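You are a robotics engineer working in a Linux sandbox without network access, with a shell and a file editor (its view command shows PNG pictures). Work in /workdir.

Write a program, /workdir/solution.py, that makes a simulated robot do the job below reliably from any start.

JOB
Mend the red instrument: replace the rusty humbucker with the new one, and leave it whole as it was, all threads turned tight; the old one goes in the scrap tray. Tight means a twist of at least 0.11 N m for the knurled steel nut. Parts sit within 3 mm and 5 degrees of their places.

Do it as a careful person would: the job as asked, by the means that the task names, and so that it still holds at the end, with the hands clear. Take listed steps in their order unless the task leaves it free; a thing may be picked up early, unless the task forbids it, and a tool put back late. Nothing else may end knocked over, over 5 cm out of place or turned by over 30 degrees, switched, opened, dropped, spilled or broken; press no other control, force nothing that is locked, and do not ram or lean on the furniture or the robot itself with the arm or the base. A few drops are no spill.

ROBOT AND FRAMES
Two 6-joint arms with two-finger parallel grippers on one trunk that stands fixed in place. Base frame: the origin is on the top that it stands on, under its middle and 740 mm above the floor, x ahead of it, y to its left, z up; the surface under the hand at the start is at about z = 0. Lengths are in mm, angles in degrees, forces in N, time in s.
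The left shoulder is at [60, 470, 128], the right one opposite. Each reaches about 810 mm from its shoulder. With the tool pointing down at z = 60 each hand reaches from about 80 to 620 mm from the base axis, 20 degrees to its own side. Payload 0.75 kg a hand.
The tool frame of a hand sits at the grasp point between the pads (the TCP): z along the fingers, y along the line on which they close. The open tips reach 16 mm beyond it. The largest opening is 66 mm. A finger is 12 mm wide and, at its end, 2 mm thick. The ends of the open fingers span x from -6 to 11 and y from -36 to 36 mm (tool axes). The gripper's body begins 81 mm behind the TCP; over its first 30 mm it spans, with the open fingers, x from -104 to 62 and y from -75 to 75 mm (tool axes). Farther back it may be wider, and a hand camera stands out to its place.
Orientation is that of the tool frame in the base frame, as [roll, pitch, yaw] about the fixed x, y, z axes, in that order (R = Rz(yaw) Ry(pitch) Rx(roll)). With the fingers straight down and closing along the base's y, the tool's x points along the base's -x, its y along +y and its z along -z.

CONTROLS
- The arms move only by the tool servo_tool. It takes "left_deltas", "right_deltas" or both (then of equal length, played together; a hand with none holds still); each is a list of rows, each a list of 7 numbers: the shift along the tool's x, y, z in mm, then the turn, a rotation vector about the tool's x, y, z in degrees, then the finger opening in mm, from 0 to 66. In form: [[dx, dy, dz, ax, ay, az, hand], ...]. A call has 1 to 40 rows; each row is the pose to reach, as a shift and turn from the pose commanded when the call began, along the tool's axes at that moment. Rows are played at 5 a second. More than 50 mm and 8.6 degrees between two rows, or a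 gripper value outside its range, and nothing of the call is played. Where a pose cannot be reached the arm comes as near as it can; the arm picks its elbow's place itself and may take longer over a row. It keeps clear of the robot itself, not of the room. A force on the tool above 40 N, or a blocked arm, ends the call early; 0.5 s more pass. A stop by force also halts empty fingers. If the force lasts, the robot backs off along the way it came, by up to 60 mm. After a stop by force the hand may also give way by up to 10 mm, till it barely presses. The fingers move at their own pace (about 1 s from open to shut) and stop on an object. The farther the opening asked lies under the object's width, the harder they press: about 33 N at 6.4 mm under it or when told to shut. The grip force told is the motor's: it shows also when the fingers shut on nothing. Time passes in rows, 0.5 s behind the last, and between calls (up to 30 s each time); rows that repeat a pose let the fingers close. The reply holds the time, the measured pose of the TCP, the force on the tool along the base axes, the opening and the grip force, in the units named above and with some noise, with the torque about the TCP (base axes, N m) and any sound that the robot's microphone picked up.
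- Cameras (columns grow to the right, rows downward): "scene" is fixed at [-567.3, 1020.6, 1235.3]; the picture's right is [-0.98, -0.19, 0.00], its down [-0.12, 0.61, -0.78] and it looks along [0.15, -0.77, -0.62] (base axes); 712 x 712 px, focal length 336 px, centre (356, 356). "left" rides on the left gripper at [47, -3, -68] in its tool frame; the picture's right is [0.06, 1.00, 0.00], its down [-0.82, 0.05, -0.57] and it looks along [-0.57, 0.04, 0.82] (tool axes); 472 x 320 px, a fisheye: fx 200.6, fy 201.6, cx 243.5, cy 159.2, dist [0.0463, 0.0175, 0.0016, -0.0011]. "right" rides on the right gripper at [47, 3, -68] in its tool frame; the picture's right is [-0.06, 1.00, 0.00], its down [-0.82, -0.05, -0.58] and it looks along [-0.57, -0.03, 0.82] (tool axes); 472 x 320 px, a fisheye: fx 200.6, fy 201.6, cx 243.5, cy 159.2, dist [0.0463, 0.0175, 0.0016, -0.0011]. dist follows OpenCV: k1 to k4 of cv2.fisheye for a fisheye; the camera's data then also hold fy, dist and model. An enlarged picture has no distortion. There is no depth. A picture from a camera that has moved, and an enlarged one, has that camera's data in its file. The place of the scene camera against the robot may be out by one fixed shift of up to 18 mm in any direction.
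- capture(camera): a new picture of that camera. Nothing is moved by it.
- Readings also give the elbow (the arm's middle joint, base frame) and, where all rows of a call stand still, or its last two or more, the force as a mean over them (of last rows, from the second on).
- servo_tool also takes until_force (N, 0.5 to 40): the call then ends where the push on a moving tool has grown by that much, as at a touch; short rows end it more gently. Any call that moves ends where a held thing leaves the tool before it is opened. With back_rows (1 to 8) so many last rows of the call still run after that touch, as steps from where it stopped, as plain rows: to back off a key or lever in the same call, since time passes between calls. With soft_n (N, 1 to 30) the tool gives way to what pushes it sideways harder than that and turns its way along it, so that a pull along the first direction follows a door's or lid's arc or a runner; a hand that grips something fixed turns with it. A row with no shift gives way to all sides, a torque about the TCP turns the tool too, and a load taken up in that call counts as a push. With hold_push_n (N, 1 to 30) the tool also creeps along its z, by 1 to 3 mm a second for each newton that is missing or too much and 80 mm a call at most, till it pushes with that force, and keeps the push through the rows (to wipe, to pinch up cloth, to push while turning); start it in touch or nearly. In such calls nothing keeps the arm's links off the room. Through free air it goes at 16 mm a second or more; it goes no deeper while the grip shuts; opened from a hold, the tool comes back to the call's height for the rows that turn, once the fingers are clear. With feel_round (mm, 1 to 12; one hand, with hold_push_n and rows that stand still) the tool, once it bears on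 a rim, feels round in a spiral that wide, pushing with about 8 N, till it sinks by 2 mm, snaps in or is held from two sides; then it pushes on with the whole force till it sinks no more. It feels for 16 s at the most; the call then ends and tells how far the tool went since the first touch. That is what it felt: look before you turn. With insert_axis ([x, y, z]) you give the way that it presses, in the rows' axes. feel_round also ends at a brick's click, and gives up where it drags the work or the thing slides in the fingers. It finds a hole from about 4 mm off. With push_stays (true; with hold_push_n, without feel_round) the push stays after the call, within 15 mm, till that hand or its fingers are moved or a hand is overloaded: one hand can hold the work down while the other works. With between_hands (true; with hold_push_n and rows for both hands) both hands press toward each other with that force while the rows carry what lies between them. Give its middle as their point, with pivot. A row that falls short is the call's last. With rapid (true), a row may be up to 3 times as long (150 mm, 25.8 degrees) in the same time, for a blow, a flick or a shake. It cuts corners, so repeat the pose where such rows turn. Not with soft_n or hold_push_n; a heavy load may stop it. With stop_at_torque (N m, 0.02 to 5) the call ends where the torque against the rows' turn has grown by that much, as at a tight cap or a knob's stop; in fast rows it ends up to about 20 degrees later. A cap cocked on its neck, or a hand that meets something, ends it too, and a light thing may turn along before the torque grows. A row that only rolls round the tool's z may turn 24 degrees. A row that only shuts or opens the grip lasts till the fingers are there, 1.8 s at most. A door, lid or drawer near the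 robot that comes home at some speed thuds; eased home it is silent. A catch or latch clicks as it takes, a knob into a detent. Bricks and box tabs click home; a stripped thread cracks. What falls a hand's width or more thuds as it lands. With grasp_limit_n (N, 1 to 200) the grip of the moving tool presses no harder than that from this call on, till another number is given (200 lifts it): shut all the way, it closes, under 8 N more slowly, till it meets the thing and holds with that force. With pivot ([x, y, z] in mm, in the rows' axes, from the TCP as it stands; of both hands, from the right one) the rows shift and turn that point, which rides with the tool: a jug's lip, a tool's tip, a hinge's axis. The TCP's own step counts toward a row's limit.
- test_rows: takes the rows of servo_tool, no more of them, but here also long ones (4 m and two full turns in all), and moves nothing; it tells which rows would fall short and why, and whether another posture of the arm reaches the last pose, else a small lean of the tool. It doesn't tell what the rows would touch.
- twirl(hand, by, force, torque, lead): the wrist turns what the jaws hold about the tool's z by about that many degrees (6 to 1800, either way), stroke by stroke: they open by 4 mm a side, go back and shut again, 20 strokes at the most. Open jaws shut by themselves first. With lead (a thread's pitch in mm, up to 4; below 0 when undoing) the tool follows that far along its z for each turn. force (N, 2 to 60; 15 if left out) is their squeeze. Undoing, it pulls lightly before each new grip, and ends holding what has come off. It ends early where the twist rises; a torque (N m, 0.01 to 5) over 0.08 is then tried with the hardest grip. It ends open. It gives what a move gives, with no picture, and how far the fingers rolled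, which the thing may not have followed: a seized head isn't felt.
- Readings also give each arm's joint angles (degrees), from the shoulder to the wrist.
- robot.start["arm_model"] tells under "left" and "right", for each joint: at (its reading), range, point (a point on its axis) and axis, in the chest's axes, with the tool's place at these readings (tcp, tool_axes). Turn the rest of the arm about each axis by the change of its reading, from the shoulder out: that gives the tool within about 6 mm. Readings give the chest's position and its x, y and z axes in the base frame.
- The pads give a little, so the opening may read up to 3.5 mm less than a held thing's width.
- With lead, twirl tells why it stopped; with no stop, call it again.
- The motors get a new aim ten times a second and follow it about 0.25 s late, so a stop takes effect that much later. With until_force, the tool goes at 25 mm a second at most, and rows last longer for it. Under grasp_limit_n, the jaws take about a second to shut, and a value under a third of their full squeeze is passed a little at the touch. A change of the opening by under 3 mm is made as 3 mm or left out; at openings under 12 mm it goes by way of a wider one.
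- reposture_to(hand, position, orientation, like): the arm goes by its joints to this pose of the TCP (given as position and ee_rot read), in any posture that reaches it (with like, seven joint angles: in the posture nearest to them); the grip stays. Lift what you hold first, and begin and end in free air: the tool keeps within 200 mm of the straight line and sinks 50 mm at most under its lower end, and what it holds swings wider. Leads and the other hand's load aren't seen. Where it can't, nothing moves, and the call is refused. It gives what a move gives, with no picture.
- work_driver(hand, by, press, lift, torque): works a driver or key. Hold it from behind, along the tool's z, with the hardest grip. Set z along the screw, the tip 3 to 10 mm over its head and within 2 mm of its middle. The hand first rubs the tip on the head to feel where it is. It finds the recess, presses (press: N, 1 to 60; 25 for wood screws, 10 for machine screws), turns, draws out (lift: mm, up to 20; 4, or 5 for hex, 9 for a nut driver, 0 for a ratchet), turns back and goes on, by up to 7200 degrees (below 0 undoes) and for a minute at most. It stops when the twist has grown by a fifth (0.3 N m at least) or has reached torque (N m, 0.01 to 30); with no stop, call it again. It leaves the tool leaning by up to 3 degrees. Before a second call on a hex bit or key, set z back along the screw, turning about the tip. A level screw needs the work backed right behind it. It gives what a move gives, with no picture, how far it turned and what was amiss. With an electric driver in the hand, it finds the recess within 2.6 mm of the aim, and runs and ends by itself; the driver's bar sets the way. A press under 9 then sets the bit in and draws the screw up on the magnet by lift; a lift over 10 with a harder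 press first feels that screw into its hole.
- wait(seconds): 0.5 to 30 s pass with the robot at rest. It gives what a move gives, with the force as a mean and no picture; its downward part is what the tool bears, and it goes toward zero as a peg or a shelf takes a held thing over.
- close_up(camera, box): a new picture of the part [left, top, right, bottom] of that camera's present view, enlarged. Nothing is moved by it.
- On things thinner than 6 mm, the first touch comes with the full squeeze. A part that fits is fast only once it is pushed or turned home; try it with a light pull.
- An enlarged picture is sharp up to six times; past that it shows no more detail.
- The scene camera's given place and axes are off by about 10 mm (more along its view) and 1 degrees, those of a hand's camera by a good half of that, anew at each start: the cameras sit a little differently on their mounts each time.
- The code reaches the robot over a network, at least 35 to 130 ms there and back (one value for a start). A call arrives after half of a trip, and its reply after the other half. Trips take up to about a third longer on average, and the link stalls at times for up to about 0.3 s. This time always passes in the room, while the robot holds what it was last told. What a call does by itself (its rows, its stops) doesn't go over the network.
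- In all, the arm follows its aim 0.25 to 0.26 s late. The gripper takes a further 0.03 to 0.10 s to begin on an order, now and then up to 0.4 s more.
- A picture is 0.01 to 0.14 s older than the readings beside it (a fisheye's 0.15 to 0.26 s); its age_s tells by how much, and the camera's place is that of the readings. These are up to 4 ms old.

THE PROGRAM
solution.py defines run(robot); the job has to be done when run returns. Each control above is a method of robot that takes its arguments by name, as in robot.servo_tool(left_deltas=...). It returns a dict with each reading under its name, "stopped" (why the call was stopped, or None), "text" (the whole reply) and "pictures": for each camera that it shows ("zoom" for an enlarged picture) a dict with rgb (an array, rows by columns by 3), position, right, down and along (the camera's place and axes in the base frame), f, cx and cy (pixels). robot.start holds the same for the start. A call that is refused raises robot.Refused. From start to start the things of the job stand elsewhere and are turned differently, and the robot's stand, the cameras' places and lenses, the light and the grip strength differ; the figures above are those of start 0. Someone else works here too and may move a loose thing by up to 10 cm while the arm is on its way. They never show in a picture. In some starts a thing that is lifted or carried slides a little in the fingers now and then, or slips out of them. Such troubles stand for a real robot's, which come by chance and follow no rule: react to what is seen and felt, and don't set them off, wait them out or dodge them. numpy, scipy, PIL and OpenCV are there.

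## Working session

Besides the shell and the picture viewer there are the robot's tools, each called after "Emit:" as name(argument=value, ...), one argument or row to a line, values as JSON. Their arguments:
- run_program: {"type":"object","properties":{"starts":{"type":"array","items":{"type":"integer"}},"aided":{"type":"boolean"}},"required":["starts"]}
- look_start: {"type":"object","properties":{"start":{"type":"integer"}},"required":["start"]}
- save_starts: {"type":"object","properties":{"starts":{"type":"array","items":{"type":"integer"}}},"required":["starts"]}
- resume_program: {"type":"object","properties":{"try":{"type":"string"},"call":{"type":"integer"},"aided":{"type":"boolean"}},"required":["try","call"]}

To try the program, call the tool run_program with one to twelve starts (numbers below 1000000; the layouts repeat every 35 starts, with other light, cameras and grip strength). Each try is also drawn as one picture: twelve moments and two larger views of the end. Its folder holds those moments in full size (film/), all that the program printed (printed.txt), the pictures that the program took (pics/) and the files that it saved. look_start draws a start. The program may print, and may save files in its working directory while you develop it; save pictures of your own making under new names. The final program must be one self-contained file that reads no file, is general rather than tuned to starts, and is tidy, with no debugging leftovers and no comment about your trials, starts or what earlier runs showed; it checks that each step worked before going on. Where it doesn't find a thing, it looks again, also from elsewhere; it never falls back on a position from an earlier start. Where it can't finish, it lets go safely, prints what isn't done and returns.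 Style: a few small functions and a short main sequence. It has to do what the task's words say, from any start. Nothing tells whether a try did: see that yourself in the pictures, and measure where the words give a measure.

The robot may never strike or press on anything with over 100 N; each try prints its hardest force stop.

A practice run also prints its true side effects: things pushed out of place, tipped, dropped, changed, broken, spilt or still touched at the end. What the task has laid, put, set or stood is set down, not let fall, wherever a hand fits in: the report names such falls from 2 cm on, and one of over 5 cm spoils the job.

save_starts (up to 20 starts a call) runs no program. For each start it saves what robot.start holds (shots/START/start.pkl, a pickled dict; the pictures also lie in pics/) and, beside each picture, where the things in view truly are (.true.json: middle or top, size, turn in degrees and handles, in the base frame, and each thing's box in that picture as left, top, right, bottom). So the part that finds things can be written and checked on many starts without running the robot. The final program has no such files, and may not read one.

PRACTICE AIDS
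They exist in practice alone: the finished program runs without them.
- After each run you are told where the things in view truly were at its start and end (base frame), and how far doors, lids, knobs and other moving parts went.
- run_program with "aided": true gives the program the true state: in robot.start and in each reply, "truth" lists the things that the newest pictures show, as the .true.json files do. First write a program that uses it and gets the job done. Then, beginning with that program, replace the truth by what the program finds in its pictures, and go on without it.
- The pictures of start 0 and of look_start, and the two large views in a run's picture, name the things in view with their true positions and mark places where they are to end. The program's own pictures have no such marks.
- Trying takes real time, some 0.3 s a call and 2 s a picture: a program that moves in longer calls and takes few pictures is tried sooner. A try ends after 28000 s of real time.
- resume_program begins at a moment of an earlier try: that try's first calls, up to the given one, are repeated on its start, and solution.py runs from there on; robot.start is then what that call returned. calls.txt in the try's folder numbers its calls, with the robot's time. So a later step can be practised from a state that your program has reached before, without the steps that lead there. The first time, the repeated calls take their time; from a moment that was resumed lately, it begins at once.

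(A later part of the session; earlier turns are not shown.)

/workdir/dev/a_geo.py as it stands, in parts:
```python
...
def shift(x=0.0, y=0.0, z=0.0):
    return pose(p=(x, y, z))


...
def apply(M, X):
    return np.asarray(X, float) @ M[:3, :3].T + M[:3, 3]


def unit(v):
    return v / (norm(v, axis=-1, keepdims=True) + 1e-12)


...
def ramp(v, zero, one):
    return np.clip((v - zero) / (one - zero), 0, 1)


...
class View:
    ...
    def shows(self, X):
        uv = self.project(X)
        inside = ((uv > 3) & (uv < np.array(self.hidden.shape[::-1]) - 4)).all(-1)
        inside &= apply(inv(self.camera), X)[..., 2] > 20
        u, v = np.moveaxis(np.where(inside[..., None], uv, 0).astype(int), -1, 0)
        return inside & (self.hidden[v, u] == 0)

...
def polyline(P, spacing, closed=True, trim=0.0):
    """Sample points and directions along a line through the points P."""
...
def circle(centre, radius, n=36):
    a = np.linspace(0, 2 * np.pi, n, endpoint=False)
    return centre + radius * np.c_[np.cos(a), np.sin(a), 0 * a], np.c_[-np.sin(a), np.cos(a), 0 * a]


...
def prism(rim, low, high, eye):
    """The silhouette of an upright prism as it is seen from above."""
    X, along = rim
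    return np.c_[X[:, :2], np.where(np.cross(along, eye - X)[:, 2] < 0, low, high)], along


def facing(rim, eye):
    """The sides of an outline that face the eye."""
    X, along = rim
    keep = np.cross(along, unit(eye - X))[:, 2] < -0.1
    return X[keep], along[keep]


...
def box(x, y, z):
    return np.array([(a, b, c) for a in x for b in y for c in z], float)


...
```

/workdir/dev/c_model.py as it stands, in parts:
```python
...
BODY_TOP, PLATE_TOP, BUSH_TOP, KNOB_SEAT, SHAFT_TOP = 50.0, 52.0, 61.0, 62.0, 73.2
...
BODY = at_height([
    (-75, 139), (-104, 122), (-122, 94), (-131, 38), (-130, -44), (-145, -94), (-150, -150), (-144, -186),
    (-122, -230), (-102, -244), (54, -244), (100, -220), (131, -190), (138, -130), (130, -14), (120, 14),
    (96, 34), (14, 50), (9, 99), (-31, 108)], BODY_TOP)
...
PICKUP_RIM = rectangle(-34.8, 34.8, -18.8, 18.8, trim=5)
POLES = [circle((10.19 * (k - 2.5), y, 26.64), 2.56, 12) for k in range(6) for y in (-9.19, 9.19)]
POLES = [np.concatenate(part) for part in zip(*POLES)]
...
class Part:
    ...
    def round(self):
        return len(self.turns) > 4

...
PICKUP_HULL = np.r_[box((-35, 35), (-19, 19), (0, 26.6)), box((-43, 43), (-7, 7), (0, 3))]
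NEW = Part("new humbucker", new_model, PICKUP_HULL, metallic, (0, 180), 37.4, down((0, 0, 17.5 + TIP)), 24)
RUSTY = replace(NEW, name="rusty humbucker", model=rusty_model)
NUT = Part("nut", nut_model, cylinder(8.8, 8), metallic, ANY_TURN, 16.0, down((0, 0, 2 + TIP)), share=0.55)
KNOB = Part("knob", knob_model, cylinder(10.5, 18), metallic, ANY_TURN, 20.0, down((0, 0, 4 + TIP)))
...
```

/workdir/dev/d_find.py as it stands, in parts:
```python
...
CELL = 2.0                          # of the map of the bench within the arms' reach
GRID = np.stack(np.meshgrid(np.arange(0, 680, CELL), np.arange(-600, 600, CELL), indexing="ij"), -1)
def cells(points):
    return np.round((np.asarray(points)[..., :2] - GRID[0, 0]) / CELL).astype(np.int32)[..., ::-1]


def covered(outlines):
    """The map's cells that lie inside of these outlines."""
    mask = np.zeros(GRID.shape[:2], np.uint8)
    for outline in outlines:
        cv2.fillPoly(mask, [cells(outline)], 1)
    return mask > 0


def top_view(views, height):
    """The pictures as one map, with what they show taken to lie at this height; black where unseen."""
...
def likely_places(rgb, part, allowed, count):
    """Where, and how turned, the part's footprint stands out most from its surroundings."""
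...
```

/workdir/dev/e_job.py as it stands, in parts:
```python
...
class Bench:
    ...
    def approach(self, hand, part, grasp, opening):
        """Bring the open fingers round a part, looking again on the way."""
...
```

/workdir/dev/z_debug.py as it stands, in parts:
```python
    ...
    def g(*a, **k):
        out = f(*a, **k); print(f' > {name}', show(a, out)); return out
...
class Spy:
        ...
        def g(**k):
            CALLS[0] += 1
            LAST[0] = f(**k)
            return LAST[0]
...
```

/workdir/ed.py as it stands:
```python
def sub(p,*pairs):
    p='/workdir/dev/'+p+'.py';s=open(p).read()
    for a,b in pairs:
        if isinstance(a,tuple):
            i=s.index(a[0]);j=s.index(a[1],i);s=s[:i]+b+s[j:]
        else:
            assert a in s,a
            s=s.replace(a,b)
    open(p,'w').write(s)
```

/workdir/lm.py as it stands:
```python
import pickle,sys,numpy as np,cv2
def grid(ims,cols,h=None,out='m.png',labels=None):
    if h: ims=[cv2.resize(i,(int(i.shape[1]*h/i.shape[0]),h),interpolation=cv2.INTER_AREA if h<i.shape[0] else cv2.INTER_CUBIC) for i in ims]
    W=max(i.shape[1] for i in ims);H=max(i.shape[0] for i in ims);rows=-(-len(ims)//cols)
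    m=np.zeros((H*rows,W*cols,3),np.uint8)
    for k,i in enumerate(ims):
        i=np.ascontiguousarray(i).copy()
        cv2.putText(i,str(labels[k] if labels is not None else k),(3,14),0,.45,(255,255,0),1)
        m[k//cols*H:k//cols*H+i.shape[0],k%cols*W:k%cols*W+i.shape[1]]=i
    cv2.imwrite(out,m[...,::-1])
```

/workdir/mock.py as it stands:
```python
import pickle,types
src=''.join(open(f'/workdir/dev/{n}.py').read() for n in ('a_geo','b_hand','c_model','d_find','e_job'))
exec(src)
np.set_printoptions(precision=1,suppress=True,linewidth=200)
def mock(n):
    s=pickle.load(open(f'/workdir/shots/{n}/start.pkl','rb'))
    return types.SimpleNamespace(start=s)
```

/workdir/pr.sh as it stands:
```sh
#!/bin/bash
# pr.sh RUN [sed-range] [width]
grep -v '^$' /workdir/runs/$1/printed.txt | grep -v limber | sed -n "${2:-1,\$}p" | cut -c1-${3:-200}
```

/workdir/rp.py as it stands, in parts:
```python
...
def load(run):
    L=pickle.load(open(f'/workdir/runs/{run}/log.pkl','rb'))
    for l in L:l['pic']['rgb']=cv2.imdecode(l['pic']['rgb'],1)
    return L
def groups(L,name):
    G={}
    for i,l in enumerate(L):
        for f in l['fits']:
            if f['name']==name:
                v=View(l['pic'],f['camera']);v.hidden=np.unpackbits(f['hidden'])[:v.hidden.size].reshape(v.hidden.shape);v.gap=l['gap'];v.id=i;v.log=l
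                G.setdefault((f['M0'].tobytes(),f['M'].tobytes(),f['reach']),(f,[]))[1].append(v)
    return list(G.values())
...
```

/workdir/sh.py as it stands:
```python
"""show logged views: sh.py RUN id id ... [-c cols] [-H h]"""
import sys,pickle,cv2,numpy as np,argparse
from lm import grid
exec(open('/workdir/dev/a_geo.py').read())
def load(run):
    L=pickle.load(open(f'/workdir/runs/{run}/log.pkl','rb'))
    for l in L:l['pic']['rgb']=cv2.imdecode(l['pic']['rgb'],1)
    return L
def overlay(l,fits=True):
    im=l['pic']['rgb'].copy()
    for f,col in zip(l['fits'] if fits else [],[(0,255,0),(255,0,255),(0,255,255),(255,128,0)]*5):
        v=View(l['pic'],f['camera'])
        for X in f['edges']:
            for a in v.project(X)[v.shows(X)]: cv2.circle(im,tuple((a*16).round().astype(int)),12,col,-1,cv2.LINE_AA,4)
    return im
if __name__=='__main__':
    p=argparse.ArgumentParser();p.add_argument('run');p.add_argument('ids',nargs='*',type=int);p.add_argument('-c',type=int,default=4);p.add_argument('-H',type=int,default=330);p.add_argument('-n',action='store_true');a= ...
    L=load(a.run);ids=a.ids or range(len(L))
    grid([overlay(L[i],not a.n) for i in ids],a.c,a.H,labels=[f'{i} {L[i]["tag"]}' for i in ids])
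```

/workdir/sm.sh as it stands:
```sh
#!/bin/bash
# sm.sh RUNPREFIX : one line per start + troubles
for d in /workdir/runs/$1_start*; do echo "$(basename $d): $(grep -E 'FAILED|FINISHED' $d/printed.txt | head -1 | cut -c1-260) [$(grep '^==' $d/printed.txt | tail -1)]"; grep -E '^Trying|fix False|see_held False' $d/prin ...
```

```bash
cd /workdir && ./pr.sh 043_start0 '/== knob0/,/FAILED/' 130 | head -24; echo; ./pr.sh 043_start31 '/== pull1/,/FAILED/' 230 | grep -v travel | head -24; echo;  ./pr.sh 043_start27 '/== scrap/,/FAILED/' 230 | grep -v travel | head -24; grep -h -o 'finger_force: [0-9.]*' runs/043_start*/calls.txt | head -3; head -c 600 runs/043_start0/calls.txt
```

```text
== knob0 call 988
 > choose_grasp [250.7 172.4   0.6  -1.3] [0. 0. 0. 0. 0. 0.] 32.0
  l rise [265.2 -35.1 136. ] miss [ 0.7 -1.3  4.2] [-0.3 -0.2 -0.1] gap 26.8 c990 
  l travel [250.2 172.1 136. ] miss [-0.2  2.  -7.2] [1.1 0.5 0.3] gap 31.8 c991 
 > tune left sag [ 0.06 -0.76 -0.33  0.01 -0.06  0.1 ] friction [0.13 0.63 0.42 0.16 0.18 0.14]
  l travel [250.2 172.1  80.6] miss [ 1.9  0.1 -0.2] [-0.1  0.1  0.2] gap 31.8 c997 
   fit knob_model #[183] share 1.00 d [-3.71  8.14  1.12] [0.27 0.61 0.  ]
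  l travel [247.1 180.2  43.7] miss [ 1.1 -0.4 -0.3] [-0.3 -0.  -0.1] gap 31.8 c999 
   fit knob_model #[184] share 0.05 d [-0.85 -1.44 -0.73] [-0.34  1.04  0.  ]
Trying again: the knob is not where it was
  l grip at [245.6 180.6  43.9] j6 65.3 F [0.1, -2.2, 0.2] Tz 0.04 gap 42.8 c1001 
  l release [245.8 180.   83.9] miss [-0.  -0.3  0.4] [ 0.1 -0.  -0. ] gap 42.8 c1002 
  l travel [250.  180.6 200. ] miss [-0.9 -0.5 -0.2] [ 0.3 -0.2 -0.1] gap 65.8 c1003 
   fit closed_model #[185, 186] share 0.81 d [1.27 0.37 4.79] [-1.08  0.38 -0.9 ]
   fit closed_model #[185, 186] share 0.81 d [1.29 0.37 4.88] [-1.07  0.39 -0.9 ]
 > fix True [-0.96  1.75 -4.5   0.13  4.12 -2.17]
   fit knob_model #[187] share 0.55 d [2.15 2.33 0.24] [-0.33 -0.67  0.  ]
   fit knob_model #[188] share 0.14 d [-0.36  3.74 -4.29] [-0.68 -0.29  0.  ]
   fit knob_model #[189] share 0.45 d [ 1.18  1.23 -6.03] [-2.4   1.89 -0.  ]
   fit knob_model #[190] share 0.30 d [ 2.61 -5.    2.85] [-2.02  2.07  0.  ]
   fit knob_model #[191] share 0.48 d [ 1.81 -3.47 -0.24] [ 2.23 -0.18  0.  ]
  l travel [250.  230.6 200. ] miss [-1.1  0.6  1.6] [-0.3  0.1 -0.1] gap 65.8 c1011 
  l travel [250.  230.6 200. ] miss [-0.2 -0.2 -0.4] [-0.2 -0.  -0.1] gap 65.8 c1012 
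   fit closed_model #[192, 193] share 0.26 d [-1.12  0.77 -1.26] [1.35 0.75 0.62]

== pull1 call 106
   fit closed_model #[33, 34] share 0.90 d [-0.56 -0.06  0.08] [ 0.64 -0.09 -0.12]
 > fix True [ 0.05 -0.4  -0.61  0.08 -0.22  3.11]
 > free_spot [228.   82.    0.    0.2]
 > tune left sag [-0.01 -1.14 -0.59 -0.02  0.04 -0.03] friction [0.09 0.8  0.34 0.17 0.26 0.14]
   fit closed_model #[35, 36] share 1.00 d [-0.3  -0.42  0.3 ] [-0.55 -0.01  0.09]
 > fix True [ 0.35  0.02 -0.9   0.63 -0.22  3.01]
   fit knob_model #[37] share 0.96 d [0.24 0.24 0.29] [ 0.02 -0.42  0.  ]
   fit closed_model #[38, 39] share 1.00 d [0.2  0.34 0.08] [-0.27  0.03 -0.03]
 > fix True [ 0.15 -0.31 -0.99  0.9  -0.26  3.04]
   fit knob_model #[40] share 0.91 d [-0.01 -0.27 -0.24] [ 0.65 -0.12  0.  ]
  l feel [268.8 -36.8  82.1] miss [-1.5 -1.3  3.2] [-0.4 -0.1 -0.2] gap 34.0 c125 
  l reach [268.9 -36.9  82.1] miss [ 0.3 -1.3  3. ] [-0.3 -0.2 -0.1] gap 34.0 c126 
  l reach [269.  -36.7  82.1] miss [-0.3  1.1  2.2] [0.  0.  0.2] gap 34.0 c127 
  l reach [269.  -36.9  82.1] miss [-0.1 -0.2 -2.9] [ 0.  0. -0.] gap 34.0 c128 
  l reach [269.1 -36.8  82.1] miss [ 0.1  0.1 -0.1] [ 0. -0. -0.] gap 34.0 c129 
  l grip at [268.8 -37.1  82.1] j6 64.6 F [-3.0, 4.2, 0.2] Tz 0.01 gap 20.1 c130 
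Trying again: the knob slipped out of the fingers
  l grip at [268.4 -35.8 107.1] j6 64.6 F [0.0, -1.7, 0.7] Tz 0.01 gap 10.9 c133 
  l release [268.3 -36.7 147.1] miss [-0.5 -0.7  1.2] [-0.   0.1  0. ] gap 10.9 c134 
 > tune left sag [-0.   -0.85 -0.57 -0.03  0.09 -0.04] friction [0.12 0.75 0.45 0.12 0.22 0.18]
   fit closed_model #[41, 42] share 0.92 d [-0.   -0.   -0.17] [ 0.9   0.01 -0.08]
 > fix True [ 0.15 -0.31 -0.82 -0.01 -0.25  3.12]
   fit knob_model #[43] share 0.49 d [ 5.63 -3.52 -5.34] [1.57 0.72 0.  ]

== scrap call 365
 > tune right sag [-0.02 -1.11 -0.83  0.11  0.21  0.12] friction [0.09 0.78 0.34 0.19 0.35 0.18]
   fit open_model #[66, 67] share 0.88 d [4.06 0.53 2.83] [0.43 0.28 0.36]
 > fix True [ 4.75  3.74 -3.73 -1.51 -0.54 -1.79]
   fit rusty_model #[68] share 0.96 d [-0.6  -0.34  0.05] [ 0.11  0.14 -0.26]
   fit open_model #[69, 70] share 0.72 d [-1.19  1.03  0.1 ] [-0.06 -0.54 -0.37]
   fit open_model #[69, 70] share 0.72 d [-1.35  1.04  0.04] [-0.09 -0.77 -0.36]
 > fix True [ 5.95  2.72 -3.84 -1.46 -0.   -1.41]
   fit rusty_model #[71] share 0.94 d [ 0.47 -0.54 -0.23] [0.17 0.48 0.31]
  r feel [371.2  -8.2  69.3] miss [-0.3 -1.4 -1.7] [-0.7 -0.1  0.2] gap 51.2 c380 
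  r reach [371.2  -8.3  69.3] miss [-0.9 -0.1  0.2] [-0.1  0.1  0.2] gap 51.2 c381 
  r grip at [372.1  -8.4  68.7] j6 53.9 F [2.2, 3.1, -0.3] Tz 0.01 gap 37.6 c382 
  r take [372.1  -8.4  98.7] miss [0.2 0.6 5.1] [ 0.4 -0.4  0. ] gap 37.6 c383 
   fit rusty_model #[72] share 0.95 d [-0.12 -0.06 -0.26] [-0.12 -0.   -0.07]
 > see_held True [ 1.16 -0.21 -0.59  0.39  0.25 -0.03]
Trying again: the rusty humbucker slipped out of the fingers
  r grip at [372.   -9.  140.6] j6 54.4 F [-5.8, -7.1, -3.5] Tz -0.02 gap 10.9 c387 
  r release [372.5  -9.2 180.6] miss [0.1 0.  0.1] [0.  0.  0.3] gap 10.9 c388 
 > tune right sag [-0.01 -0.97 -0.46  0.01 -0.04  0.02] friction [0.09 0.69 0.37 0.24 0.27 0.14]
   fit open_model #[73, 74] share 0.90 d [-1.54 -1.12 -1.27] [-0.65  0.27  0.03]
 > fix True [ 7.48  3.82 -2.55 -0.8  -0.26 -1.44]
   fit rusty_model #[75] share 0.34 d [1.49 0.1  3.14] [ 0.09 -0.21  0.65]
   fit rusty_model #[76] share 0.17 d [-0.04 -1.07  0.94] [-1.99 -1.53  3.31]
   fit rusty_model #[77] share 0.18 d [ 0.34 -6.02  3.04] [0.71 0.04 4.92]
1 2.6 s servo_tool
2 3.5 s reposture_to
3 4.9 s servo_tool
4 6.3 s servo_tool
5 7.8 s servo_tool
6 9.2 s servo_tool
7 10.4 s servo_tool
8 11.7 s servo_tool
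9 13.2 s servo_tool
10 13.4 s close_up
11 14.8 s servo_tool
12 14.9 s close_up
13 17.2 s servo_tool
14 18.1 s reposture_to
15 19.5 s servo_tool
16 21.0 s servo_tool
17 22.4 s servo_tool
18 23.9 s servo_tool
19 25.1 s servo_tool
20 26.3 s servo_tool
21 27.4 s servo_tool
22 27.5 s close_up
23 29.0 s servo_tool
24 29.1 s close_up
25 31.6 s servo_tool
26 32.9 s servo_tool
27 33.0 s close_up
28 33.1 s close_up
29 35.8 s servo_tool
30 37.0 s serv
```

```bash
cd /workdir && cat > tr.py <<'E'
"""tr.py RUN NAME : the true track of things of that name, from the logged pictures"""
import sys,pickle
L=pickle.load(open(f'/workdir/runs/{sys.argv[1]}/log.pkl','rb'));last=None
for i,l in enumerate(L):
    T=l['truth'] or [];T=T['things'] if isinstance(T,dict) else T
    if len(sys.argv)>3 and l['tag'] not in sys.argv[3:]:continue
    r=[(t['centre'],t['yaw'],t.get('tilt'),t.get('foot_top_z')) for t in T if sys.argv[2] in t['name'] and 'centre' in t]
    if r and r!=last: print(i,l['tag'],l['call'],r);last=r
E
python3 tr.py 043_start31 knob pull1 | tail -3; python3 tr.py 043_start27 rusty scrap | tail -3; python3 tr.py 043_start3 nut nut0; ./pr.sh 043_start3 '/== nut0/,/FAILED/' 200 | grep -v -E 'travel|tune|  l (grip|roll|tight)' | sed -n 12,62p
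```

```text
62 pull1 169 [([244.0, 131.0, 9.0], -91.0, 0, [0.0, 18.0]), ([269.0, -32.0, 79.0], -94.0, 23, [65.0, 92.0])]
70 pull1 178 [([244.0, 131.0, 9.0], -91.0, 0, [0.0, 18.0])]
76 pull1 186 [([269.0, -32.0, 79.0], -94.0, 23, [65.0, 92.0])]
66 scrap 373 [([366.0, -13.0, 50.0], -90.0, 0, [36.0, 63.0])]
72 scrap 384 [([365.0, -14.0, 74.0], -90.0, 0, [61.0, 88.0])]
73 scrap 396 [([366.0, -14.0, 56.0], -90.0, 27, [35.0, 77.0])]
121 nut0 564 [([231.0, 133.0, 4.0], -67.0, 0, [0.0, 8.0]), ([301.0, 164.0, 4.0], -67.0, 0, [0.0, 8.0]), ([202.0, 223.0, 4.0], -51.0, 0, [0.0, 8.0])]
123 nut0 571 [([230.0, 132.0, 34.0], -67.0, 0, [30.0, 38.0]), ([301.0, 164.0, 4.0], -67.0, 0, [0.0, 8.0]), ([202.0, 223.0, 4.0], -51.0, 0, [0.0, 8.0])]
124 nut0 575 [([271.0, 67.0, 96.0], -39.0, 1, [91.0, 100.0]), ([301.0, 164.0, 4.0], -67.0, 0, [0.0, 8.0]), ([202.0, 223.0, 4.0], -51.0, 0, [0.0, 8.0])]
125 nut0 576 [([270.0, 67.0, 96.0], -39.0, 1, [91.0, 100.0]), ([301.0, 164.0, 4.0], -67.0, 0, [0.0, 8.0]), ([202.0, 223.0, 4.0], -51.0, 0, [0.0, 8.0])]
127 nut0 580 [([277.0, 64.0, 82.0], -39.0, 1, [77.0, 86.0]), ([301.0, 164.0, 4.0], -67.0, 0, [0.0, 8.0]), ([202.0, 223.0, 4.0], -51.0, 0, [0.0, 8.0])]
130 nut0 584 [([278.0, 65.0, 82.0], -39.0, 1, [78.0, 86.0]), ([301.0, 164.0, 4.0], -67.0, 0, [0.0, 8.0]), ([202.0, 223.0, 4.0], -51.0, 0, [0.0, 8.0])]
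133 nut0 592 [([277.0, 65.0, 61.0], -38.0, 0, [57.0, 65.0]), ([301.0, 164.0, 4.0], -67.0, 0, [0.0, 8.0]), ([202.0, 223.0, 4.0], -51.0, 0, [0.0, 8.0])]
134 nut0 697 [([277.0, 65.0, 56.0], -62.0, 0, [52.0, 60.0]), ([301.0, 164.0, 4.0], -67.0, 0, [0.0, 8.0]), ([202.0, 223.0, 4.0], -51.0, 0, [0.0, 8.0])]
   fit closed_model #[124, 125] share 0.98 d [ 7.52 -2.19  4.62] [-1.12  1.58 -0.53]
 > fix True [-0.97  1.17  0.81 -1.75  2.92  3.56]
   fit nut_model #[126] share 0.84 d [-0.04 -0.01  0.09] [-0.15  0.13  0.  ]
 > see_held True [-0.71  0.16 -0.37 -0.28 -1.14  0.15]
  l feel [279.3  62.   94.6] miss [ 0.8 -0.6  2.1] [-0.   0.1 -0.3] gap 16.0 c578 
  l reach [278.9  61.9  94.6] miss [ 0.  -0.6  0.2] [-0.1 -0.2  0. ] gap 16.0 c579 
   fit closed_model #[127, 128] share 0.94 d [-0.37  0.68 -0.4 ] [ 0.04  0.03 -0.11]
 > fix True [-0.6   0.49  1.22 -1.8   2.89  3.67]
   fit nut_model #[129] share 0.89 d [-0.03 -0.01  0.07] [-0.12 -0.07  0.  ]
 > see_held True [-0.68  0.14 -0.45 -0.16 -1.21  0.15]
  l feel [279.4  62.   94.6] miss [-0.6  0.  -0.4] [0.1 0.2 0. ] gap 16.0 c583 
   fit closed_model #[130, 131] share 0.95 d [ 0.13 -0.12  0.07] [ 0.   -0.01 -0.07]
 > fix True [-0.73  0.61  1.15 -1.8   2.89  3.74]
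   fit nut_model #[132] share 0.89 d [ 0.01  0.   -0.02] [ 0.04  0.01 -0.  ]
 > see_held True [-0.69  0.15 -0.43 -0.21 -1.2   0.15]
  l feel [279.4  62.   73.6] miss [ 0.4 -0.2 -1.1] [ 0.  -0.   0.2] gap 16.0 c588 stopped in row 8 (left hand): the force on the tool changed by as much as was asked; the commanded pose now lies on th
  l feel [279.4  62.   73.6] miss [ 0.3 -0.2 -1.1] [ 0. -0. -0.] gap 16.0 c589 
  l press at [279.   62.2  74.5] j6 59.2 F [-0.4, 1.2, 7.9] Tz -0.07 gap 16.0 c591 
   fit nut_model #[133] share 0.75 d [-0.34  0.22 -0.74] [-0.15 -1.06 -0.  ]
 > see_held True [-0.83  0.14 -0.37 -0.06 -2.23  0.24]
  l feel [279.   62.5  72.7] miss [-0.7  0.2  1.8] [ 0.1 -0.2 -0.3] gap 27.9 c603 
  l reach [279.6  62.7  72.7] miss [-0.3  0.9  0.9] [0.4 0.2 0. ] gap 27.9 c604 
  l reach [279.6  62.7  72.7] miss [-0.9  1.6 -0.7] [0.4 0.2 0. ] gap 27.9 c605 
  l reach [279.1  62.4  72.7] miss [-0.  -0.9  1.5] [ 0.1 -0.3 -0.3] gap 27.9 c606 
  l reach [279.4  62.6  72.7] miss [ 0.5 -1.   1.3] [-0.2 -0.1  0. ] gap 27.9 c607 
  l reach [279.5  62.6  72.7] miss [-0.9  1.4 -1.9] [ 0.2  0.1 -0. ] gap 27.9 c608 
  l reach [279.1  62.4  72.7] miss [-0.8  0.5  0.7] [ 0.3  0.1 -0.3] gap 27.9 c609 
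  l reach [279.5  62.7  72.7] miss [-0.4  0.8  0.5] [0.3 0.1 0. ] gap 27.9 c610 
  l reach [279.6  62.7  72.7] miss [-0.1 -0.1  0.1] [0.1 0.1 0. ] gap 27.9 c611 
  l feel [279.   62.5  71.8] miss [-0.7  0.8 -0.3] [ 0.4 -0.  -0.2] gap 27.9 c616 
  l reach [279.3  62.6  71.8] miss [-0.5  0.9 -0.4] [0.2 0.1 0. ] gap 27.9 c617 
  l reach [279.3  62.6  71.8] miss [-0.4  0.8 -0.3] [0.2 0.1 0. ] gap 27.9 c618 
  l reach [279.3  62.6  71.8] miss [-0.2  0.5  0.1] [0.1 0.1 0. ] gap 27.9 c619 
  l feel [279.   62.5  70.9] miss [-0.2  0.7 -0.4] [ 0.4 -0.  -0.2] gap 27.9 c624 
 > tightening_stroke 0.000 idle 0.020
  l feel [279.   62.5  70.5] miss [-0.6  0.1  1. ] [ 0.2  0.2 -0.1] gap 27.9 c653 
 > tightening_stroke 0.157 idle 0.020
  l release [279.1  63.  108.8] miss [-0.4 -1.   3.1] [-0.2 -0.2  0. ] gap 26.9 c695 
   fit closed_model #[134, 135] share 0.97 d [-0.12  0.68 -0.6 ] [-0.64 -0.64  0.81]
 > fix True [-0.61 -0.07  1.74 -1.12  3.52  2.95]
   fit nut_model #[136] share 0.50 d [-0.03  0.14 -0.08] [-0.25 -2.14 -0.  ]
Trying again: the nut does not sit in its place
  l release [280.3  63.2 146.9] miss [ 0.6 -0.8  1.7] [-0.2 -0.2  0. ] gap 37.7 c701 
   fit closed_model #[137, 138] share 0.96 d [ 0.09 -2.98  5.74] [ 1.06 -0.23  0.15]
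 > fix True [-0.71  2.79 -4.06 -2.17  3.78  2.77]
   fit nut_model #[139] share 0.28 d [ 1.97 -3.37 -1.52] [-1.79  0.14  0.  ]
   fit nut_model #[140] share 0.27 d [-6.96  1.32  6.85] [ 0.01 -0.63 -0.  ]
   fit nut_model #[141] share 0.27 d [5.02 4.84 2.23] [-0.52  1.26 -0.  ]
   fit nut_model #[142] share 0.34 d [ 0.35  0.41 -1.51] [-2.43 -1.91 -0.  ]
   fit nut_model #[143] share 0.14 d [-1.    2.72  2.34] [ 0.49 -0.1  -0.  ]
   fit closed_model #[144, 145] share 1.00 d [ 0.32  3.   -5.55] [0.09 0.58 0.41]
```

```bash
cd /workdir && python3 - <<'E'
import pickle,numpy as np
for run in ('043_start0','042_start0','043_start3'):
    L=pickle.load(open(f'/workdir/runs/{run}/log.pkl','rb'))
    last={}
    for i,l in enumerate(L):
        if not l['tag'].startswith(('nut','knob')):continue
        T=l['truth'] or [];T=T['things'] if isinstance(T,dict) else T
        for t in T:
            if 'nut' in t['name'] and 'centre' in t and 50<t['centre'][2]<64:
                k=round(t['centre'][1]/10);v=(t['centre'][2],t['yaw'])
                if last.get(k)!=v: print(run,i,l['tag'],t['centre'],t['yaw'])
                last[k]=v;tt=t
print(tt)
E
grep tightening_stroke runs/043_start0/printed.txt | grep -B3 '> tightening_stroke 0.[1-9]' | cut -c1-120;  grep tightening_stroke runs/043_start3/printed.txt | grep -B6 '> tightening_stroke 0.[1-9]' | cut -c1-120
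```

```text
043_start0 140 nut0 [277.0, 65.0, 61.0] -71.0
043_start0 141 nut0 [277.0, 65.0, 56.0] -107.0
043_start0 156 nut1 [270.0, 15.0, 61.0] -72.0
043_start0 157 nut1 [270.0, 15.0, 56.0] -95.0
043_start0 179 nut2 [266.0, -33.0, 61.0] -71.0
043_start0 180 nut2 [266.0, -33.0, 56.0] -107.0
042_start0 135 nut0 [277.0, 65.0, 61.0] -71.0
042_start0 136 nut0 [277.0, 65.0, 56.0] -97.0
042_start0 151 nut1 [270.0, 15.0, 61.0] -71.0
043_start3 133 nut0 [277.0, 65.0, 61.0] -38.0
043_start3 134 nut0 [277.0, 65.0, 56.0] -62.0
{'name': 'knurled steel nut', 'centre': [277.0, 65.0, 56.0], 'size': [18.0, 17.0, 8.0], 'yaw': -62.0, 'tilt': 0, 'foot_top_z': [52.0, 60.0]}
 > tightening_stroke 0.000 idle 0.030
 > tightening_stroke 0.157 idle 0.030
 > tightening_stroke 0.000 idle 0.020
 > tightening_stroke 0.187 idle 0.025
 > tightening_stroke 0.000 idle 0.020
 > tightening_stroke 0.183 idle 0.020
 > tightening_stroke 0.000 idle 0.020
 > tightening_stroke 0.157 idle 0.020
```

```bash
cd /workdir && rm -f m.png; python3 - <<'E'
from sh import *
a=load('043_start0');b=load('043_start3');c=load('043_start31');d=load('043_start27')
ims=[overlay(a[i]) for i in (185,186,187,189)]+[overlay(b[136]),overlay(c[41],0),overlay(c[43]),overlay(d[74],0)]
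grid(ims,4,330)
import pickle
for r in ('043_start31','043_start27'):
    for m in pickle.load(open(f'runs/{r}/moves.pkl','rb')):
        if 'left the tool' in m['text']: print(r,m['read'][:3,3],m['text'])
E
```

```text
(no output)
```

View /workdir/m.png

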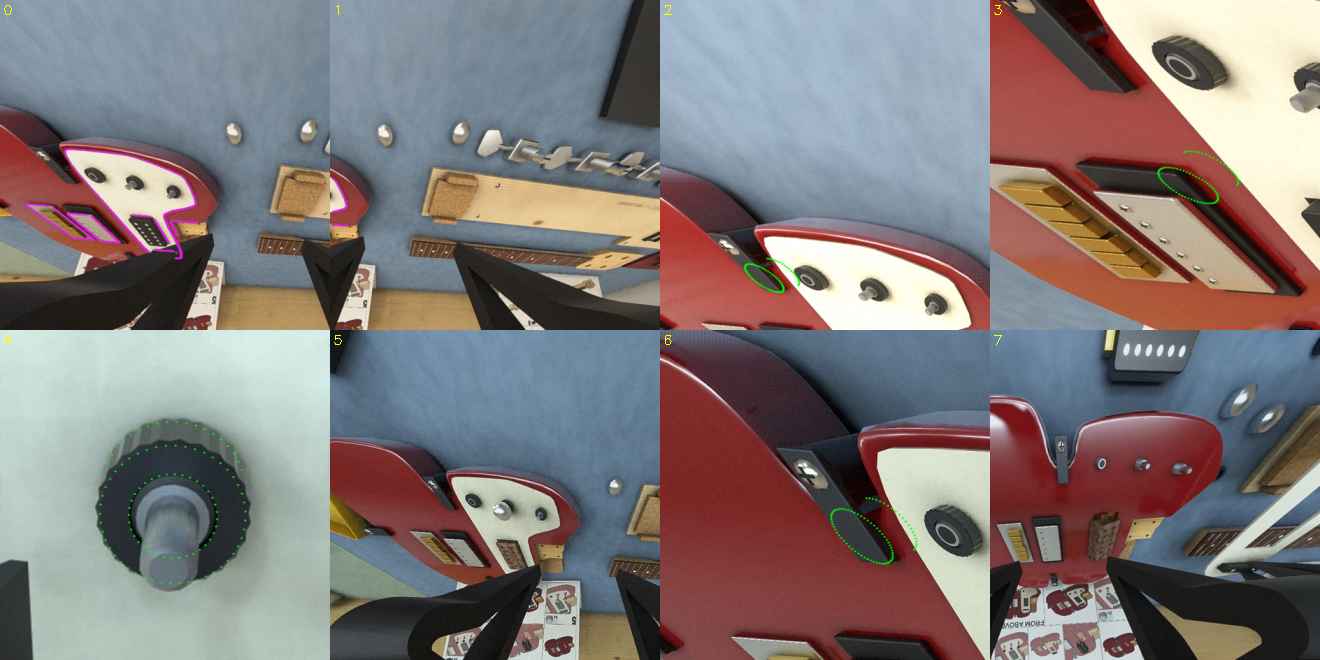

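```bash
cd /workdir && ./pr.sh 043_start1 '/== refit/,/FAILED/' 175 | grep -v -E 'travel|tune|see_held' | sed -n 1,44p; python3 tr.py 043_start1 plate refit | head -12;  rm -f m.png; python3 - <<'E'
from sh import *
a=load('043_start8');b=load('043_start1')
ids=[i for i,l in enumerate(a) if l['tag']=='supplies' and any(f['name']=='closed_model' for f in l['fits'])]
j=[i for i,l in enumerate(b) if l['tag']=='refit'];print(ids,j)
grid([overlay(a[i],0) for i in ids[2:6]]+[overlay(b[i]) for i in (j[4],j[5])],6,280)
E
```

```text
== refit call 523
  r rise [366.7  -8.6 136. ] miss [ 0.8  1.3 -1.3] [-0.2  0.1 -0. ] gap 48.3 c524 
   fit open_model #[102, 103] share 0.91 d [-0.98  2.64  0.72] [-0.44  0.2  -0.05]
 > fix True [ 3.62 -1.53  1.11  0.56  1.62  4.8 ]
  l rise [391.7 215.1 134. ] miss [0.6 0.3 1.7] [0.  0.1 1. ] gap 11.1 c535 
   fit plate_model #[104] share 0.95 d [ 0.01 -1.22  0.63] [ 0.59 -0.28  0.67]
  l feel [433.    4.1  98.1] miss [0.2 0.8 0.5] [0.3 0.1 0. ] gap 11.1 c544 
   fit plate_model #[105] share 0.97 d [-0.33 -0.05  0.24] [ 0.04  0.02 -0.03]
  l feel [433.3   4.2  97.9] miss [0.9 0.2 0.7] [ 0.1 -0.3 -0. ] gap 11.1 c546 
  l reach [433.3   4.2  97.9] miss [-0.   0.3 -0.9] [0.1 0.2 0.1] gap 11.1 c547 
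   fit plate_model #[106] share 0.97 d [ 0.34  0.18 -0.14] [0.02 0.04 0.05]
  l feel [433.    4.   69.1] miss [-0.3  0.4 -2.5] [ 0.5  0.  -0.4] gap 11.1 c549 
  l press at [433.7   3.   71.7] j6 -61.8 F [1.6, -1.3, 8.4] Tz -0.07 gap 11.1 c551 
   fit plate_model #[107] share 0.93 d [-0.24  0.61  1.05] [ 0.78  0.58 -0.12]
  l insert [433.7   3.  101.6] miss [ 0.7 -1.1  1.3] [-0.1  0.2  0.1] gap 11.1 c553 
   fit plate_model #[108] share 0.96 d [-0.23 -0.2   0.04] [-0.09 -0.01 -0.14]
  l feel [433.3   4.2  98.1] miss [ 0.2 -0.7 -0.2] [-0.1  0.1  0.1] gap 11.1 c555 
   fit plate_model #[109] share 0.96 d [0.33 0.05 0.13] [-0.03 -0.06 -0.03]
  l feel [433.    4.2  97.8] miss [-1.2 -0.2 -0.8] [0.2 0.3 0. ] gap 11.1 c557 
  l reach [433.    4.3  98. ] miss [ 0.5 -0.1 -0.6] [-0.1 -0.   0.1] gap 11.1 c558 
   fit plate_model #[110] share 0.98 d [-0.04 -0.09 -0.24] [-0.01 -0.06  0.05]
  l feel [433.1   4.2  69. ] miss [ 0.3  0.4 -2.7] [ 0.5  0.2 -0.3] gap 11.1 c560 
  l press at [433.4   2.9  71.7] j6 -62.7 F [0.4, 0.9, 7.3] Tz -0.08 gap 11.1 c562 
   fit plate_model #[111] share 0.93 d [-0.42  0.67  0.9 ] [ 0.96  0.66 -0.03]
  l insert [433.4   2.9 102. ] miss [ 0.4 -1.   1.8] [-0.5 -0.2  0.2] gap 11.1 c564 
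   fit plate_model #[112] share 0.96 d [ 0.26 -0.68  0.47] [-0.02 -0.36  0.09]
  l feel [433.1   4.4  97.2] miss [-0.2  1.3 -1. ] [0.4 0.  0.1] gap 11.1 c566 
   fit plate_model #[113] share 0.95 d [-0.32 -0.65  0.41] [ 0.04  0.05 -0.06]
  l feel [433.4   5.1  96.9] miss [-0.5  0.6  0.1] [-0.1  0.1  0.1] gap 11.1 c568 
   fit plate_model #[114] share 0.95 d [ 0.16  0.66 -0.82] [-0.06 -0.05  0.05]
  l feel [433.3   4.4  68.7] miss [-1.   0.6 -2.8] [ 0.4 -0.  -0.6] gap 11.1 c570 
  l press at [434.3   3.4  71.5] j6 -63.4 F [0.2, -0.2, 6.2] Tz -0.15 gap 11.1 c572 
   fit plate_model #[115] share 0.93 d [-0.2   0.87  0.86] [ 0.46  0.41 -0.19]
  l insert [434.3   3.4 101. ] miss [ 0.7 -0.4  0.5] [-0.1  0.   0.3] gap 11.1 c574 
   fit plate_model #[116] share 0.94 d [ 0.31 -0.43 -0.49] [-0.09 -0.17 -0.02]
  l feel [433.1   4.4  97.7] miss [-1.5 -0.1  0.3] [ 0.1  0.1 -0.3] gap 11.1 c576 
  l reach [433.6   5.1  97.1] miss [ 0.4 -0.3 -0.1] [-0.   0.   0.1] gap 11.1 c577 
   fit plate_model #[117] share 0.95 d [-0.11  0.12  0.1 ] [ 0.06 -0.    0.03]
  l feel [433.2   4.2  97.6] miss [-1.5  0.6 -0.6] [ 0.4  0.3 -0.4] gap 11.1 c579 
  l reach [433.1   4.6  97.4] miss [-0.7  0.6 -0.1] [ 0.1  0.1 -0.1] gap 11.1 c580 
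  l reach [433.1   4.3  97.3] miss [ 0.5 -0.3  0. ] [-0.1 -0.1 -0.1] gap 11.1 c581 
  l reach [433.2   4.4  97.8] miss [ 0.3 -0.9  0.8] [-0.2 -0.2  0.2] gap 11.1 c582 
  l reach [433.2   4.3  97.7] miss [ 0.6  0.3 -0.4] [ 0.3 -0.3 -0.3] gap 11.1 c583 
  l reach [433.2   4.5  97.9] miss [-0.8  0.2 -0.3] [ 0.1  0.2 -0.1] gap 11.1 c584 
102 refit 533 [([309.0, 231.0, 115.0], -90.0, 1, [105.0, 125.0])]
104 refit 543 [([349.0, 16.0, 107.0], -89.0, 1, [97.0, 116.0])]
105 refit 545 [([349.0, 17.0, 84.0], -90.0, 1, [75.0, 94.0])]
106 refit 548 [([350.0, 18.0, 85.0], -90.0, 1, [76.0, 95.0])]
107 refit 552 [([350.0, 16.0, 59.0], -90.0, 1, [49.0, 69.0])]
108 refit 554 [([349.0, 18.0, 87.0], -90.0, 1, [78.0, 97.0])]
109 refit 556 [([349.0, 19.0, 85.0], -90.0, 1, [76.0, 94.0])]
110 refit 559 [([349.0, 18.0, 85.0], -90.0, 1, [76.0, 94.0])]
111 refit 563 [([349.0, 16.0, 59.0], -90.0, 0, [49.0, 68.0])]
112 refit 565 [([349.0, 17.0, 88.0], -90.0, 0, [79.0, 96.0])]
113 refit 567 [([349.0, 16.0, 85.0], -90.0, 1, [75.0, 94.0])]
114 refit 569 [([350.0, 18.0, 83.0], -90.0, 1, [74.0, 93.0])]
[10, 11, 15, 16, 21, 22, 24, 25, 31, 32, 38, 39, 45, 46, 52, 53, 59, 60] [102, 103, 104, 105, 106, 107, 108, 109, 110, 111, 112, 113, 114, 115, 116, 117, 118, 119, 120, 121, 122, 123, 124, 125, 126, 127, 128]
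```

View /workdir/m.png

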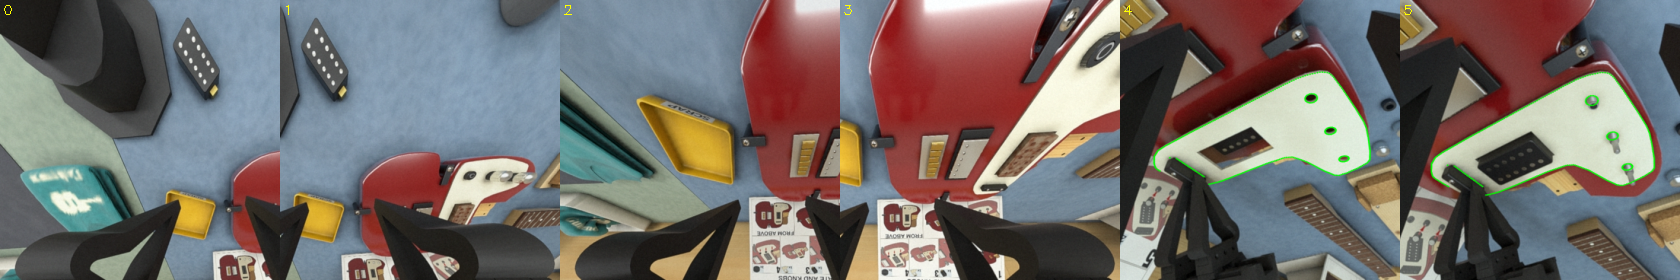

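```bash
cd /workdir
rm -f m.png; python3 - <<'E'
from sh import *
a=load('043_start0');c=load('043_start31')
k=[i for i,l in enumerate(a) if any(f['name']=='knob_model' and f['share']>.7 for f in l['fits'])]
n=[i for i,l in enumerate(a) if any(f['name']=='nut_model' and f['share']>.5 for f in l['fits'])]
print(k,n)
t=[i for i,l in enumerate(c) if l['tag']=='pull1' and any(f['name']=='knob_model' for f in l['fits'])];print(t)
ims=[overlay(a[i],0) for i in (k[0],k[1],k[2],k[3],k[-1],n[0],n[1],n[6],n[7],n[-1])]
grid(ims,5,260)
E
```

```text
[42, 45, 46, 47, 52, 55, 56, 57, 183] [64, 65, 72, 73, 80, 81, 128, 129, 130, 133, 136, 139, 140, 143, 144, 145, 146, 149, 152, 155, 156, 159, 160, 161, 162, 165, 168, 171, 172, 175, 178, 179, 182]
[37, 40, 43, 44, 45, 46, 47, 50, 51, 52, 53, 54, 57, 58, 59, 60, 61, 64, 65, 66, 67, 68, 71, 72, 73, 74, 75, 78, 79, 80, 81, 82]
```

View /workdir/m.png

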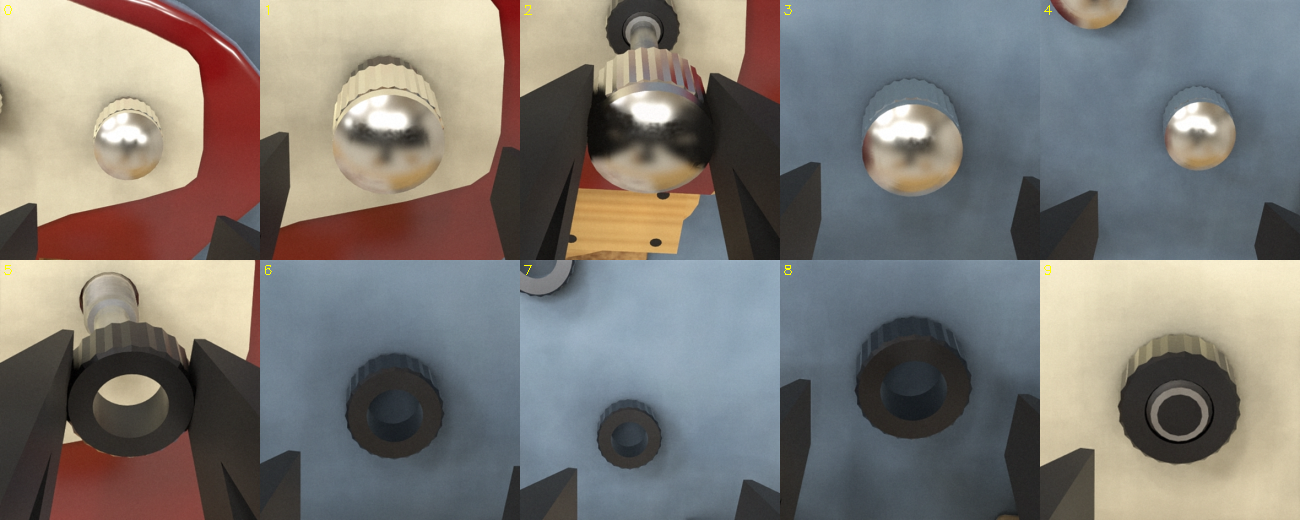

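```bash
cd /workdir && python3 - <<'E'
from ed import sub
sub('a_geo',
(("def arc(centre","def box("),'''def silhouette(points, eye):
    """The outline of a convex body as the eye sees it."""
    rays = points - eye
    ahead = unit(rays.mean(0))
    right = unit(np.cross(ahead, (0.1, 0.2, 1)))
    flat = rays @ np.c_[right, np.cross(right, ahead)] / (rays @ ahead)[:, None]
    return polyline(points[cv2.convexHull(flat.astype(np.float32), returnPoints=False)[:, 0]], 1.3)


def lathed(profile, n=48):
    """Points on a body of revolution with this profile of (radius, height)."""
    return np.concatenate([circle((0, 0, z), radius, n)[0] for radius, z in profile])


'''))
sub('c_model',
(("def pickup_model","def new_model"),'''def pickup_model(eye, view, tone):
    if unit(eye - (0, 0, 26))[2] < 0.25:
        return [(*silhouette(PICKUP_HULL[:8], eye), dark_tone)]
    X, along = prism(PICKUP_RIM, 0, 25.9, eye)
    return [(*POLES, tone), (X[X[:, 2] > 0], along[X[:, 2] > 0], any_tone)]


'''),
(("def nut_model","def tray_model"),'''def nut_model(eye, view):
    face = (0, 0, 8 * (eye[2] > 4))
    bore = circle(face, 5.0) if abs(unit(eye - face)[2]) > 0.2 else circle(face, 5.0, 0)
    return [(*silhouette(NUT_HULL, eye), shade_tone), (*bore, any_tone), (*facing(circle(face, 8.22, 48), eye), any_tone)]


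def knob_model(eye, view):
    rims = [circle((0, 0, 14.5), 10.13, 60)] + [circle((0, 0, 0), 10.35, 60)] * int(eye[2] < 0)
    return [(*silhouette(KNOB_HULL, eye), any_tone), *[(*facing(rim, eye), any_tone) for rim in rims]]


'''),
(("def cylinder","@dataclass"),""),
("PICKUP_HULL = np.r_[box((-35, 35), (-19, 19), (0, 26.6)), box((-43, 43), (-7, 7), (0, 3))]\n",""),
("PLATE_RIM = ",'''PICKUP_HULL = np.r_[box((-35, 35), (-19, 19), (0, 26.3)), box((-43, 43), (-7, 7), (0, 3))]
NUT_HULL = lathed([(8.22, 0), (8.56, 0.34), (8.56, 7.66), (8.22, 8)])
KNOB_HULL = lathed([(10.35, 0), (10.13, 14.5), (8, 15.9), (5.5, 17), (3, 17.7)])
PLATE_RIM = '''),
("cylinder(8.8, 8), metallic","NUT_HULL, odd"),("cylinder(10.5, 18), metallic","KNOB_HULL, odd"),("PICKUP_HULL, metallic","PICKUP_HULL, odd"),
)
sub('a_geo',(("def metallic","def yellow_tone"),'''def odd(rgb, size):
    """How far each colour of a map is from the usual one within size cells of it."""
    seen = rgb.any(-1, keepdims=True)
    usual = cv2.medianBlur(np.where(seen, rgb, np.median(rgb[seen[..., 0]], 0)).astype(np.uint8), 2 * size + 1)
    return ramp(norm(np.log((rgb + 20) / (usual + 20.0)), axis=-1), 0.1, 0.8)


'''))
sub('d_find',('''    likeness = part.likeness(rgb) * seen
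    half = int(norm(part.footprint, axis=1).max() / CELL) + 8
''','''    half = int(norm(part.footprint, axis=1).max() / CELL) + 8
    likeness = (part.likeness(rgb) if part.likeness else oddness(rgb, half)).astype(np.float32) * seen
'''))
sub('a_geo',("def odd(","def oddness("))
sub('c_model',(", odd,",", None,"))
E
cat > q2.py <<'E'
"""rank of the true parts among the finder's candidates, over logged lookout views"""
import sys
exec(open('/workdir/rp.py').read().split("if __name__")[0])
NAMES={'dome knob':KNOB,'knurled steel nut':NUT,'new humbucker':NEW,'rusty humbucker':RUSTY}
from collections import defaultdict
R=defaultdict(list)
for run in sys.argv[1:]:
    L=load(run);seen=set()
    gy=-62.6 if run.endswith('31') else -12.6
    for name in ('closed_model','open_model'):
      for f,vs in groups(L,name):
        l=vs[0].log
        if l['pose'][2,3]<190 or l['tag']=='find' or vs[0].id in seen:continue
        seen.add(vs[0].id)
        G=f['M0'];T=shift(365.4,gy,0)@inv(G)
        for v in vs:v.camera=T@((G@inv(f['M'])) if f['share']>.68 else np.eye(4))@v.camera
        G=T@G;body=covered([apply(G,BODY)])
        th=l['truth'] or [];th=th['things'] if isinstance(th,dict) else th
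        for nm,part in NAMES.items():
            ts=[t for t in th if t['name']==nm and 'centre' in t and (t['centre'][2]<20 or t['tilt']>5) and sum(v.shows(np.array([t['centre']])+[(0,0,0),(10,10,0),(-10,-10,0)]).all() for v in vs) and norm(np.array(t['centre'][:2])-l['pose'][:2,3])<250]
            if not ts:continue
            rgb=top_view(vs,body*BODY_TOP+0.8*part.top)
            for t in ts:
                c=np.array(t['centre'][:2]);al=ramp(norm(GRID-c-(40,40),axis=-1),400,100)
                d=[norm(M[:2,3]-c) for M in likely_places(rgb,part,al,12)]
                k=next((i for i,x in enumerate(d) if x<14),99);R[nm].append(k)
                if k>5:print(run,vs[0].id,nm,t['centre'],t['tilt'],k,round(min(d,default=0)))
                else:R[nm+' err'].append(round(d[k]))
for k,v in R.items():print(k,np.unique(v,return_counts=True))
E
time python3 q2.py 043_start{0,1,3,8,27,31}
```

```text
043_start0 192 dome knob [196.0, 252.0, 9.0] 0 99 16
043_start0 192 dome knob [209.0, 151.0, 9.0] 0 99 25
043_start1 15 new humbucker [253.0, -275.0, 14.0] 0 99 17
043_start3 16 new humbucker [237.0, -276.0, 14.0] 0 8 14
043_start3 84 rusty humbucker [364.0, -362.0, 18.0] 0 99 40
043_start27 73 dome knob [230.0, 130.0, 9.0] 0 99 46
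043_start27 73 rusty humbucker [366.0, -14.0, 56.0] 27 99 17
043_start27 80 dome knob [230.0, 130.0, 9.0] 0 99 46
043_start27 80 rusty humbucker [366.0, -14.0, 56.0] 27 99 75
043_start27 87 rusty humbucker [366.0, -14.0, 56.0] 27 99 75
043_start27 94 dome knob [230.0, 130.0, 9.0] 0 99 46
043_start27 108 rusty humbucker [366.0, -14.0, 56.0] 27 99 40
043_start31 55 dome knob [269.0, -32.0, 79.0] 23 99 44
new humbucker (array([ 0,  1,  3,  4,  8, 99]), array([14,  2,  3,  2,  1,  1]))
new humbucker err (array([ 1,  3,  4,  5,  6,  8,  9, 10]), array([3, 1, 2, 3, 2, 7, 1, 2]))
dome knob (array([ 0,  1,  2,  3,  4,  5, 99]), array([ 4,  8,  9, 19, 16,  5,  6]))
dome knob err (array([ 1,  2,  3,  4,  5,  6,  9, 10, 11]), array([ 2, 12, 11, 21, 11,  1,  1,  1,  1]))
knurled steel nut (array([0, 1, 5]), array([25, 10,  1]))
knurled steel nut err (array([ 1,  2,  3,  4, 10]), array([16,  5,  9,  5,  1]))
rusty humbucker (array([99]), array([5]))
real	0m40.657s
user	0m40.513s
sys	0m0.492s
```

```bash
cd /workdir && rm -f m.png; cat > q3.py <<'E'
exec(open('/workdir/rp.py').read().split("if __name__")[0])
from lm import grid
ims=[]
for run,i,part,c in (('043_start27',73,RUSTY,(366,-14)),('043_start27',80,RUSTY,(366,-14)),('043_start1',15,NEW,(253,-275)),('043_start0',192,KNOB,(200,200)),('043_start31',55,KNOB,(269,-32))):
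    L=load(run);gy=-62.6 if run.endswith('31') else -12.6
    f,vs=[g for n in ('closed_model','open_model') for g in groups(L,n) if g[1][0].id==i][0]
    G=f['M0'];T=shift(365.4,gy,0)@inv(G)
    for v in vs:v.camera=T@((G@inv(f['M'])) if f['share']>.68 else np.eye(4))@v.camera
    body=covered([apply(T@G,BODY)]);rgb=top_view(vs,body*BODY_TOP+0.8*part.top)
    half=int(norm(part.footprint,axis=1).max()/CELL)+8;o=oddness(rgb,half)*rgb.any(-1)
    r,k=cells(np.array(c))[::-1];sl=np.s_[r-55:r+55,k-55:k+55]
    ims.append(np.vstack([rgb[sl],np.dstack([o[sl]*255]*3)]).astype(np.uint8));print(run,i,f['share'])
grid(ims,5,520)
E
python3 q3.py
```

```text
043_start27 73 0.8982597054886211
043_start27 80 0.8874773139745916
043_start1 15 0.9653179190751445
043_start0 192 0.2645161290322581
043_start31 55 0.9588859416445623
```

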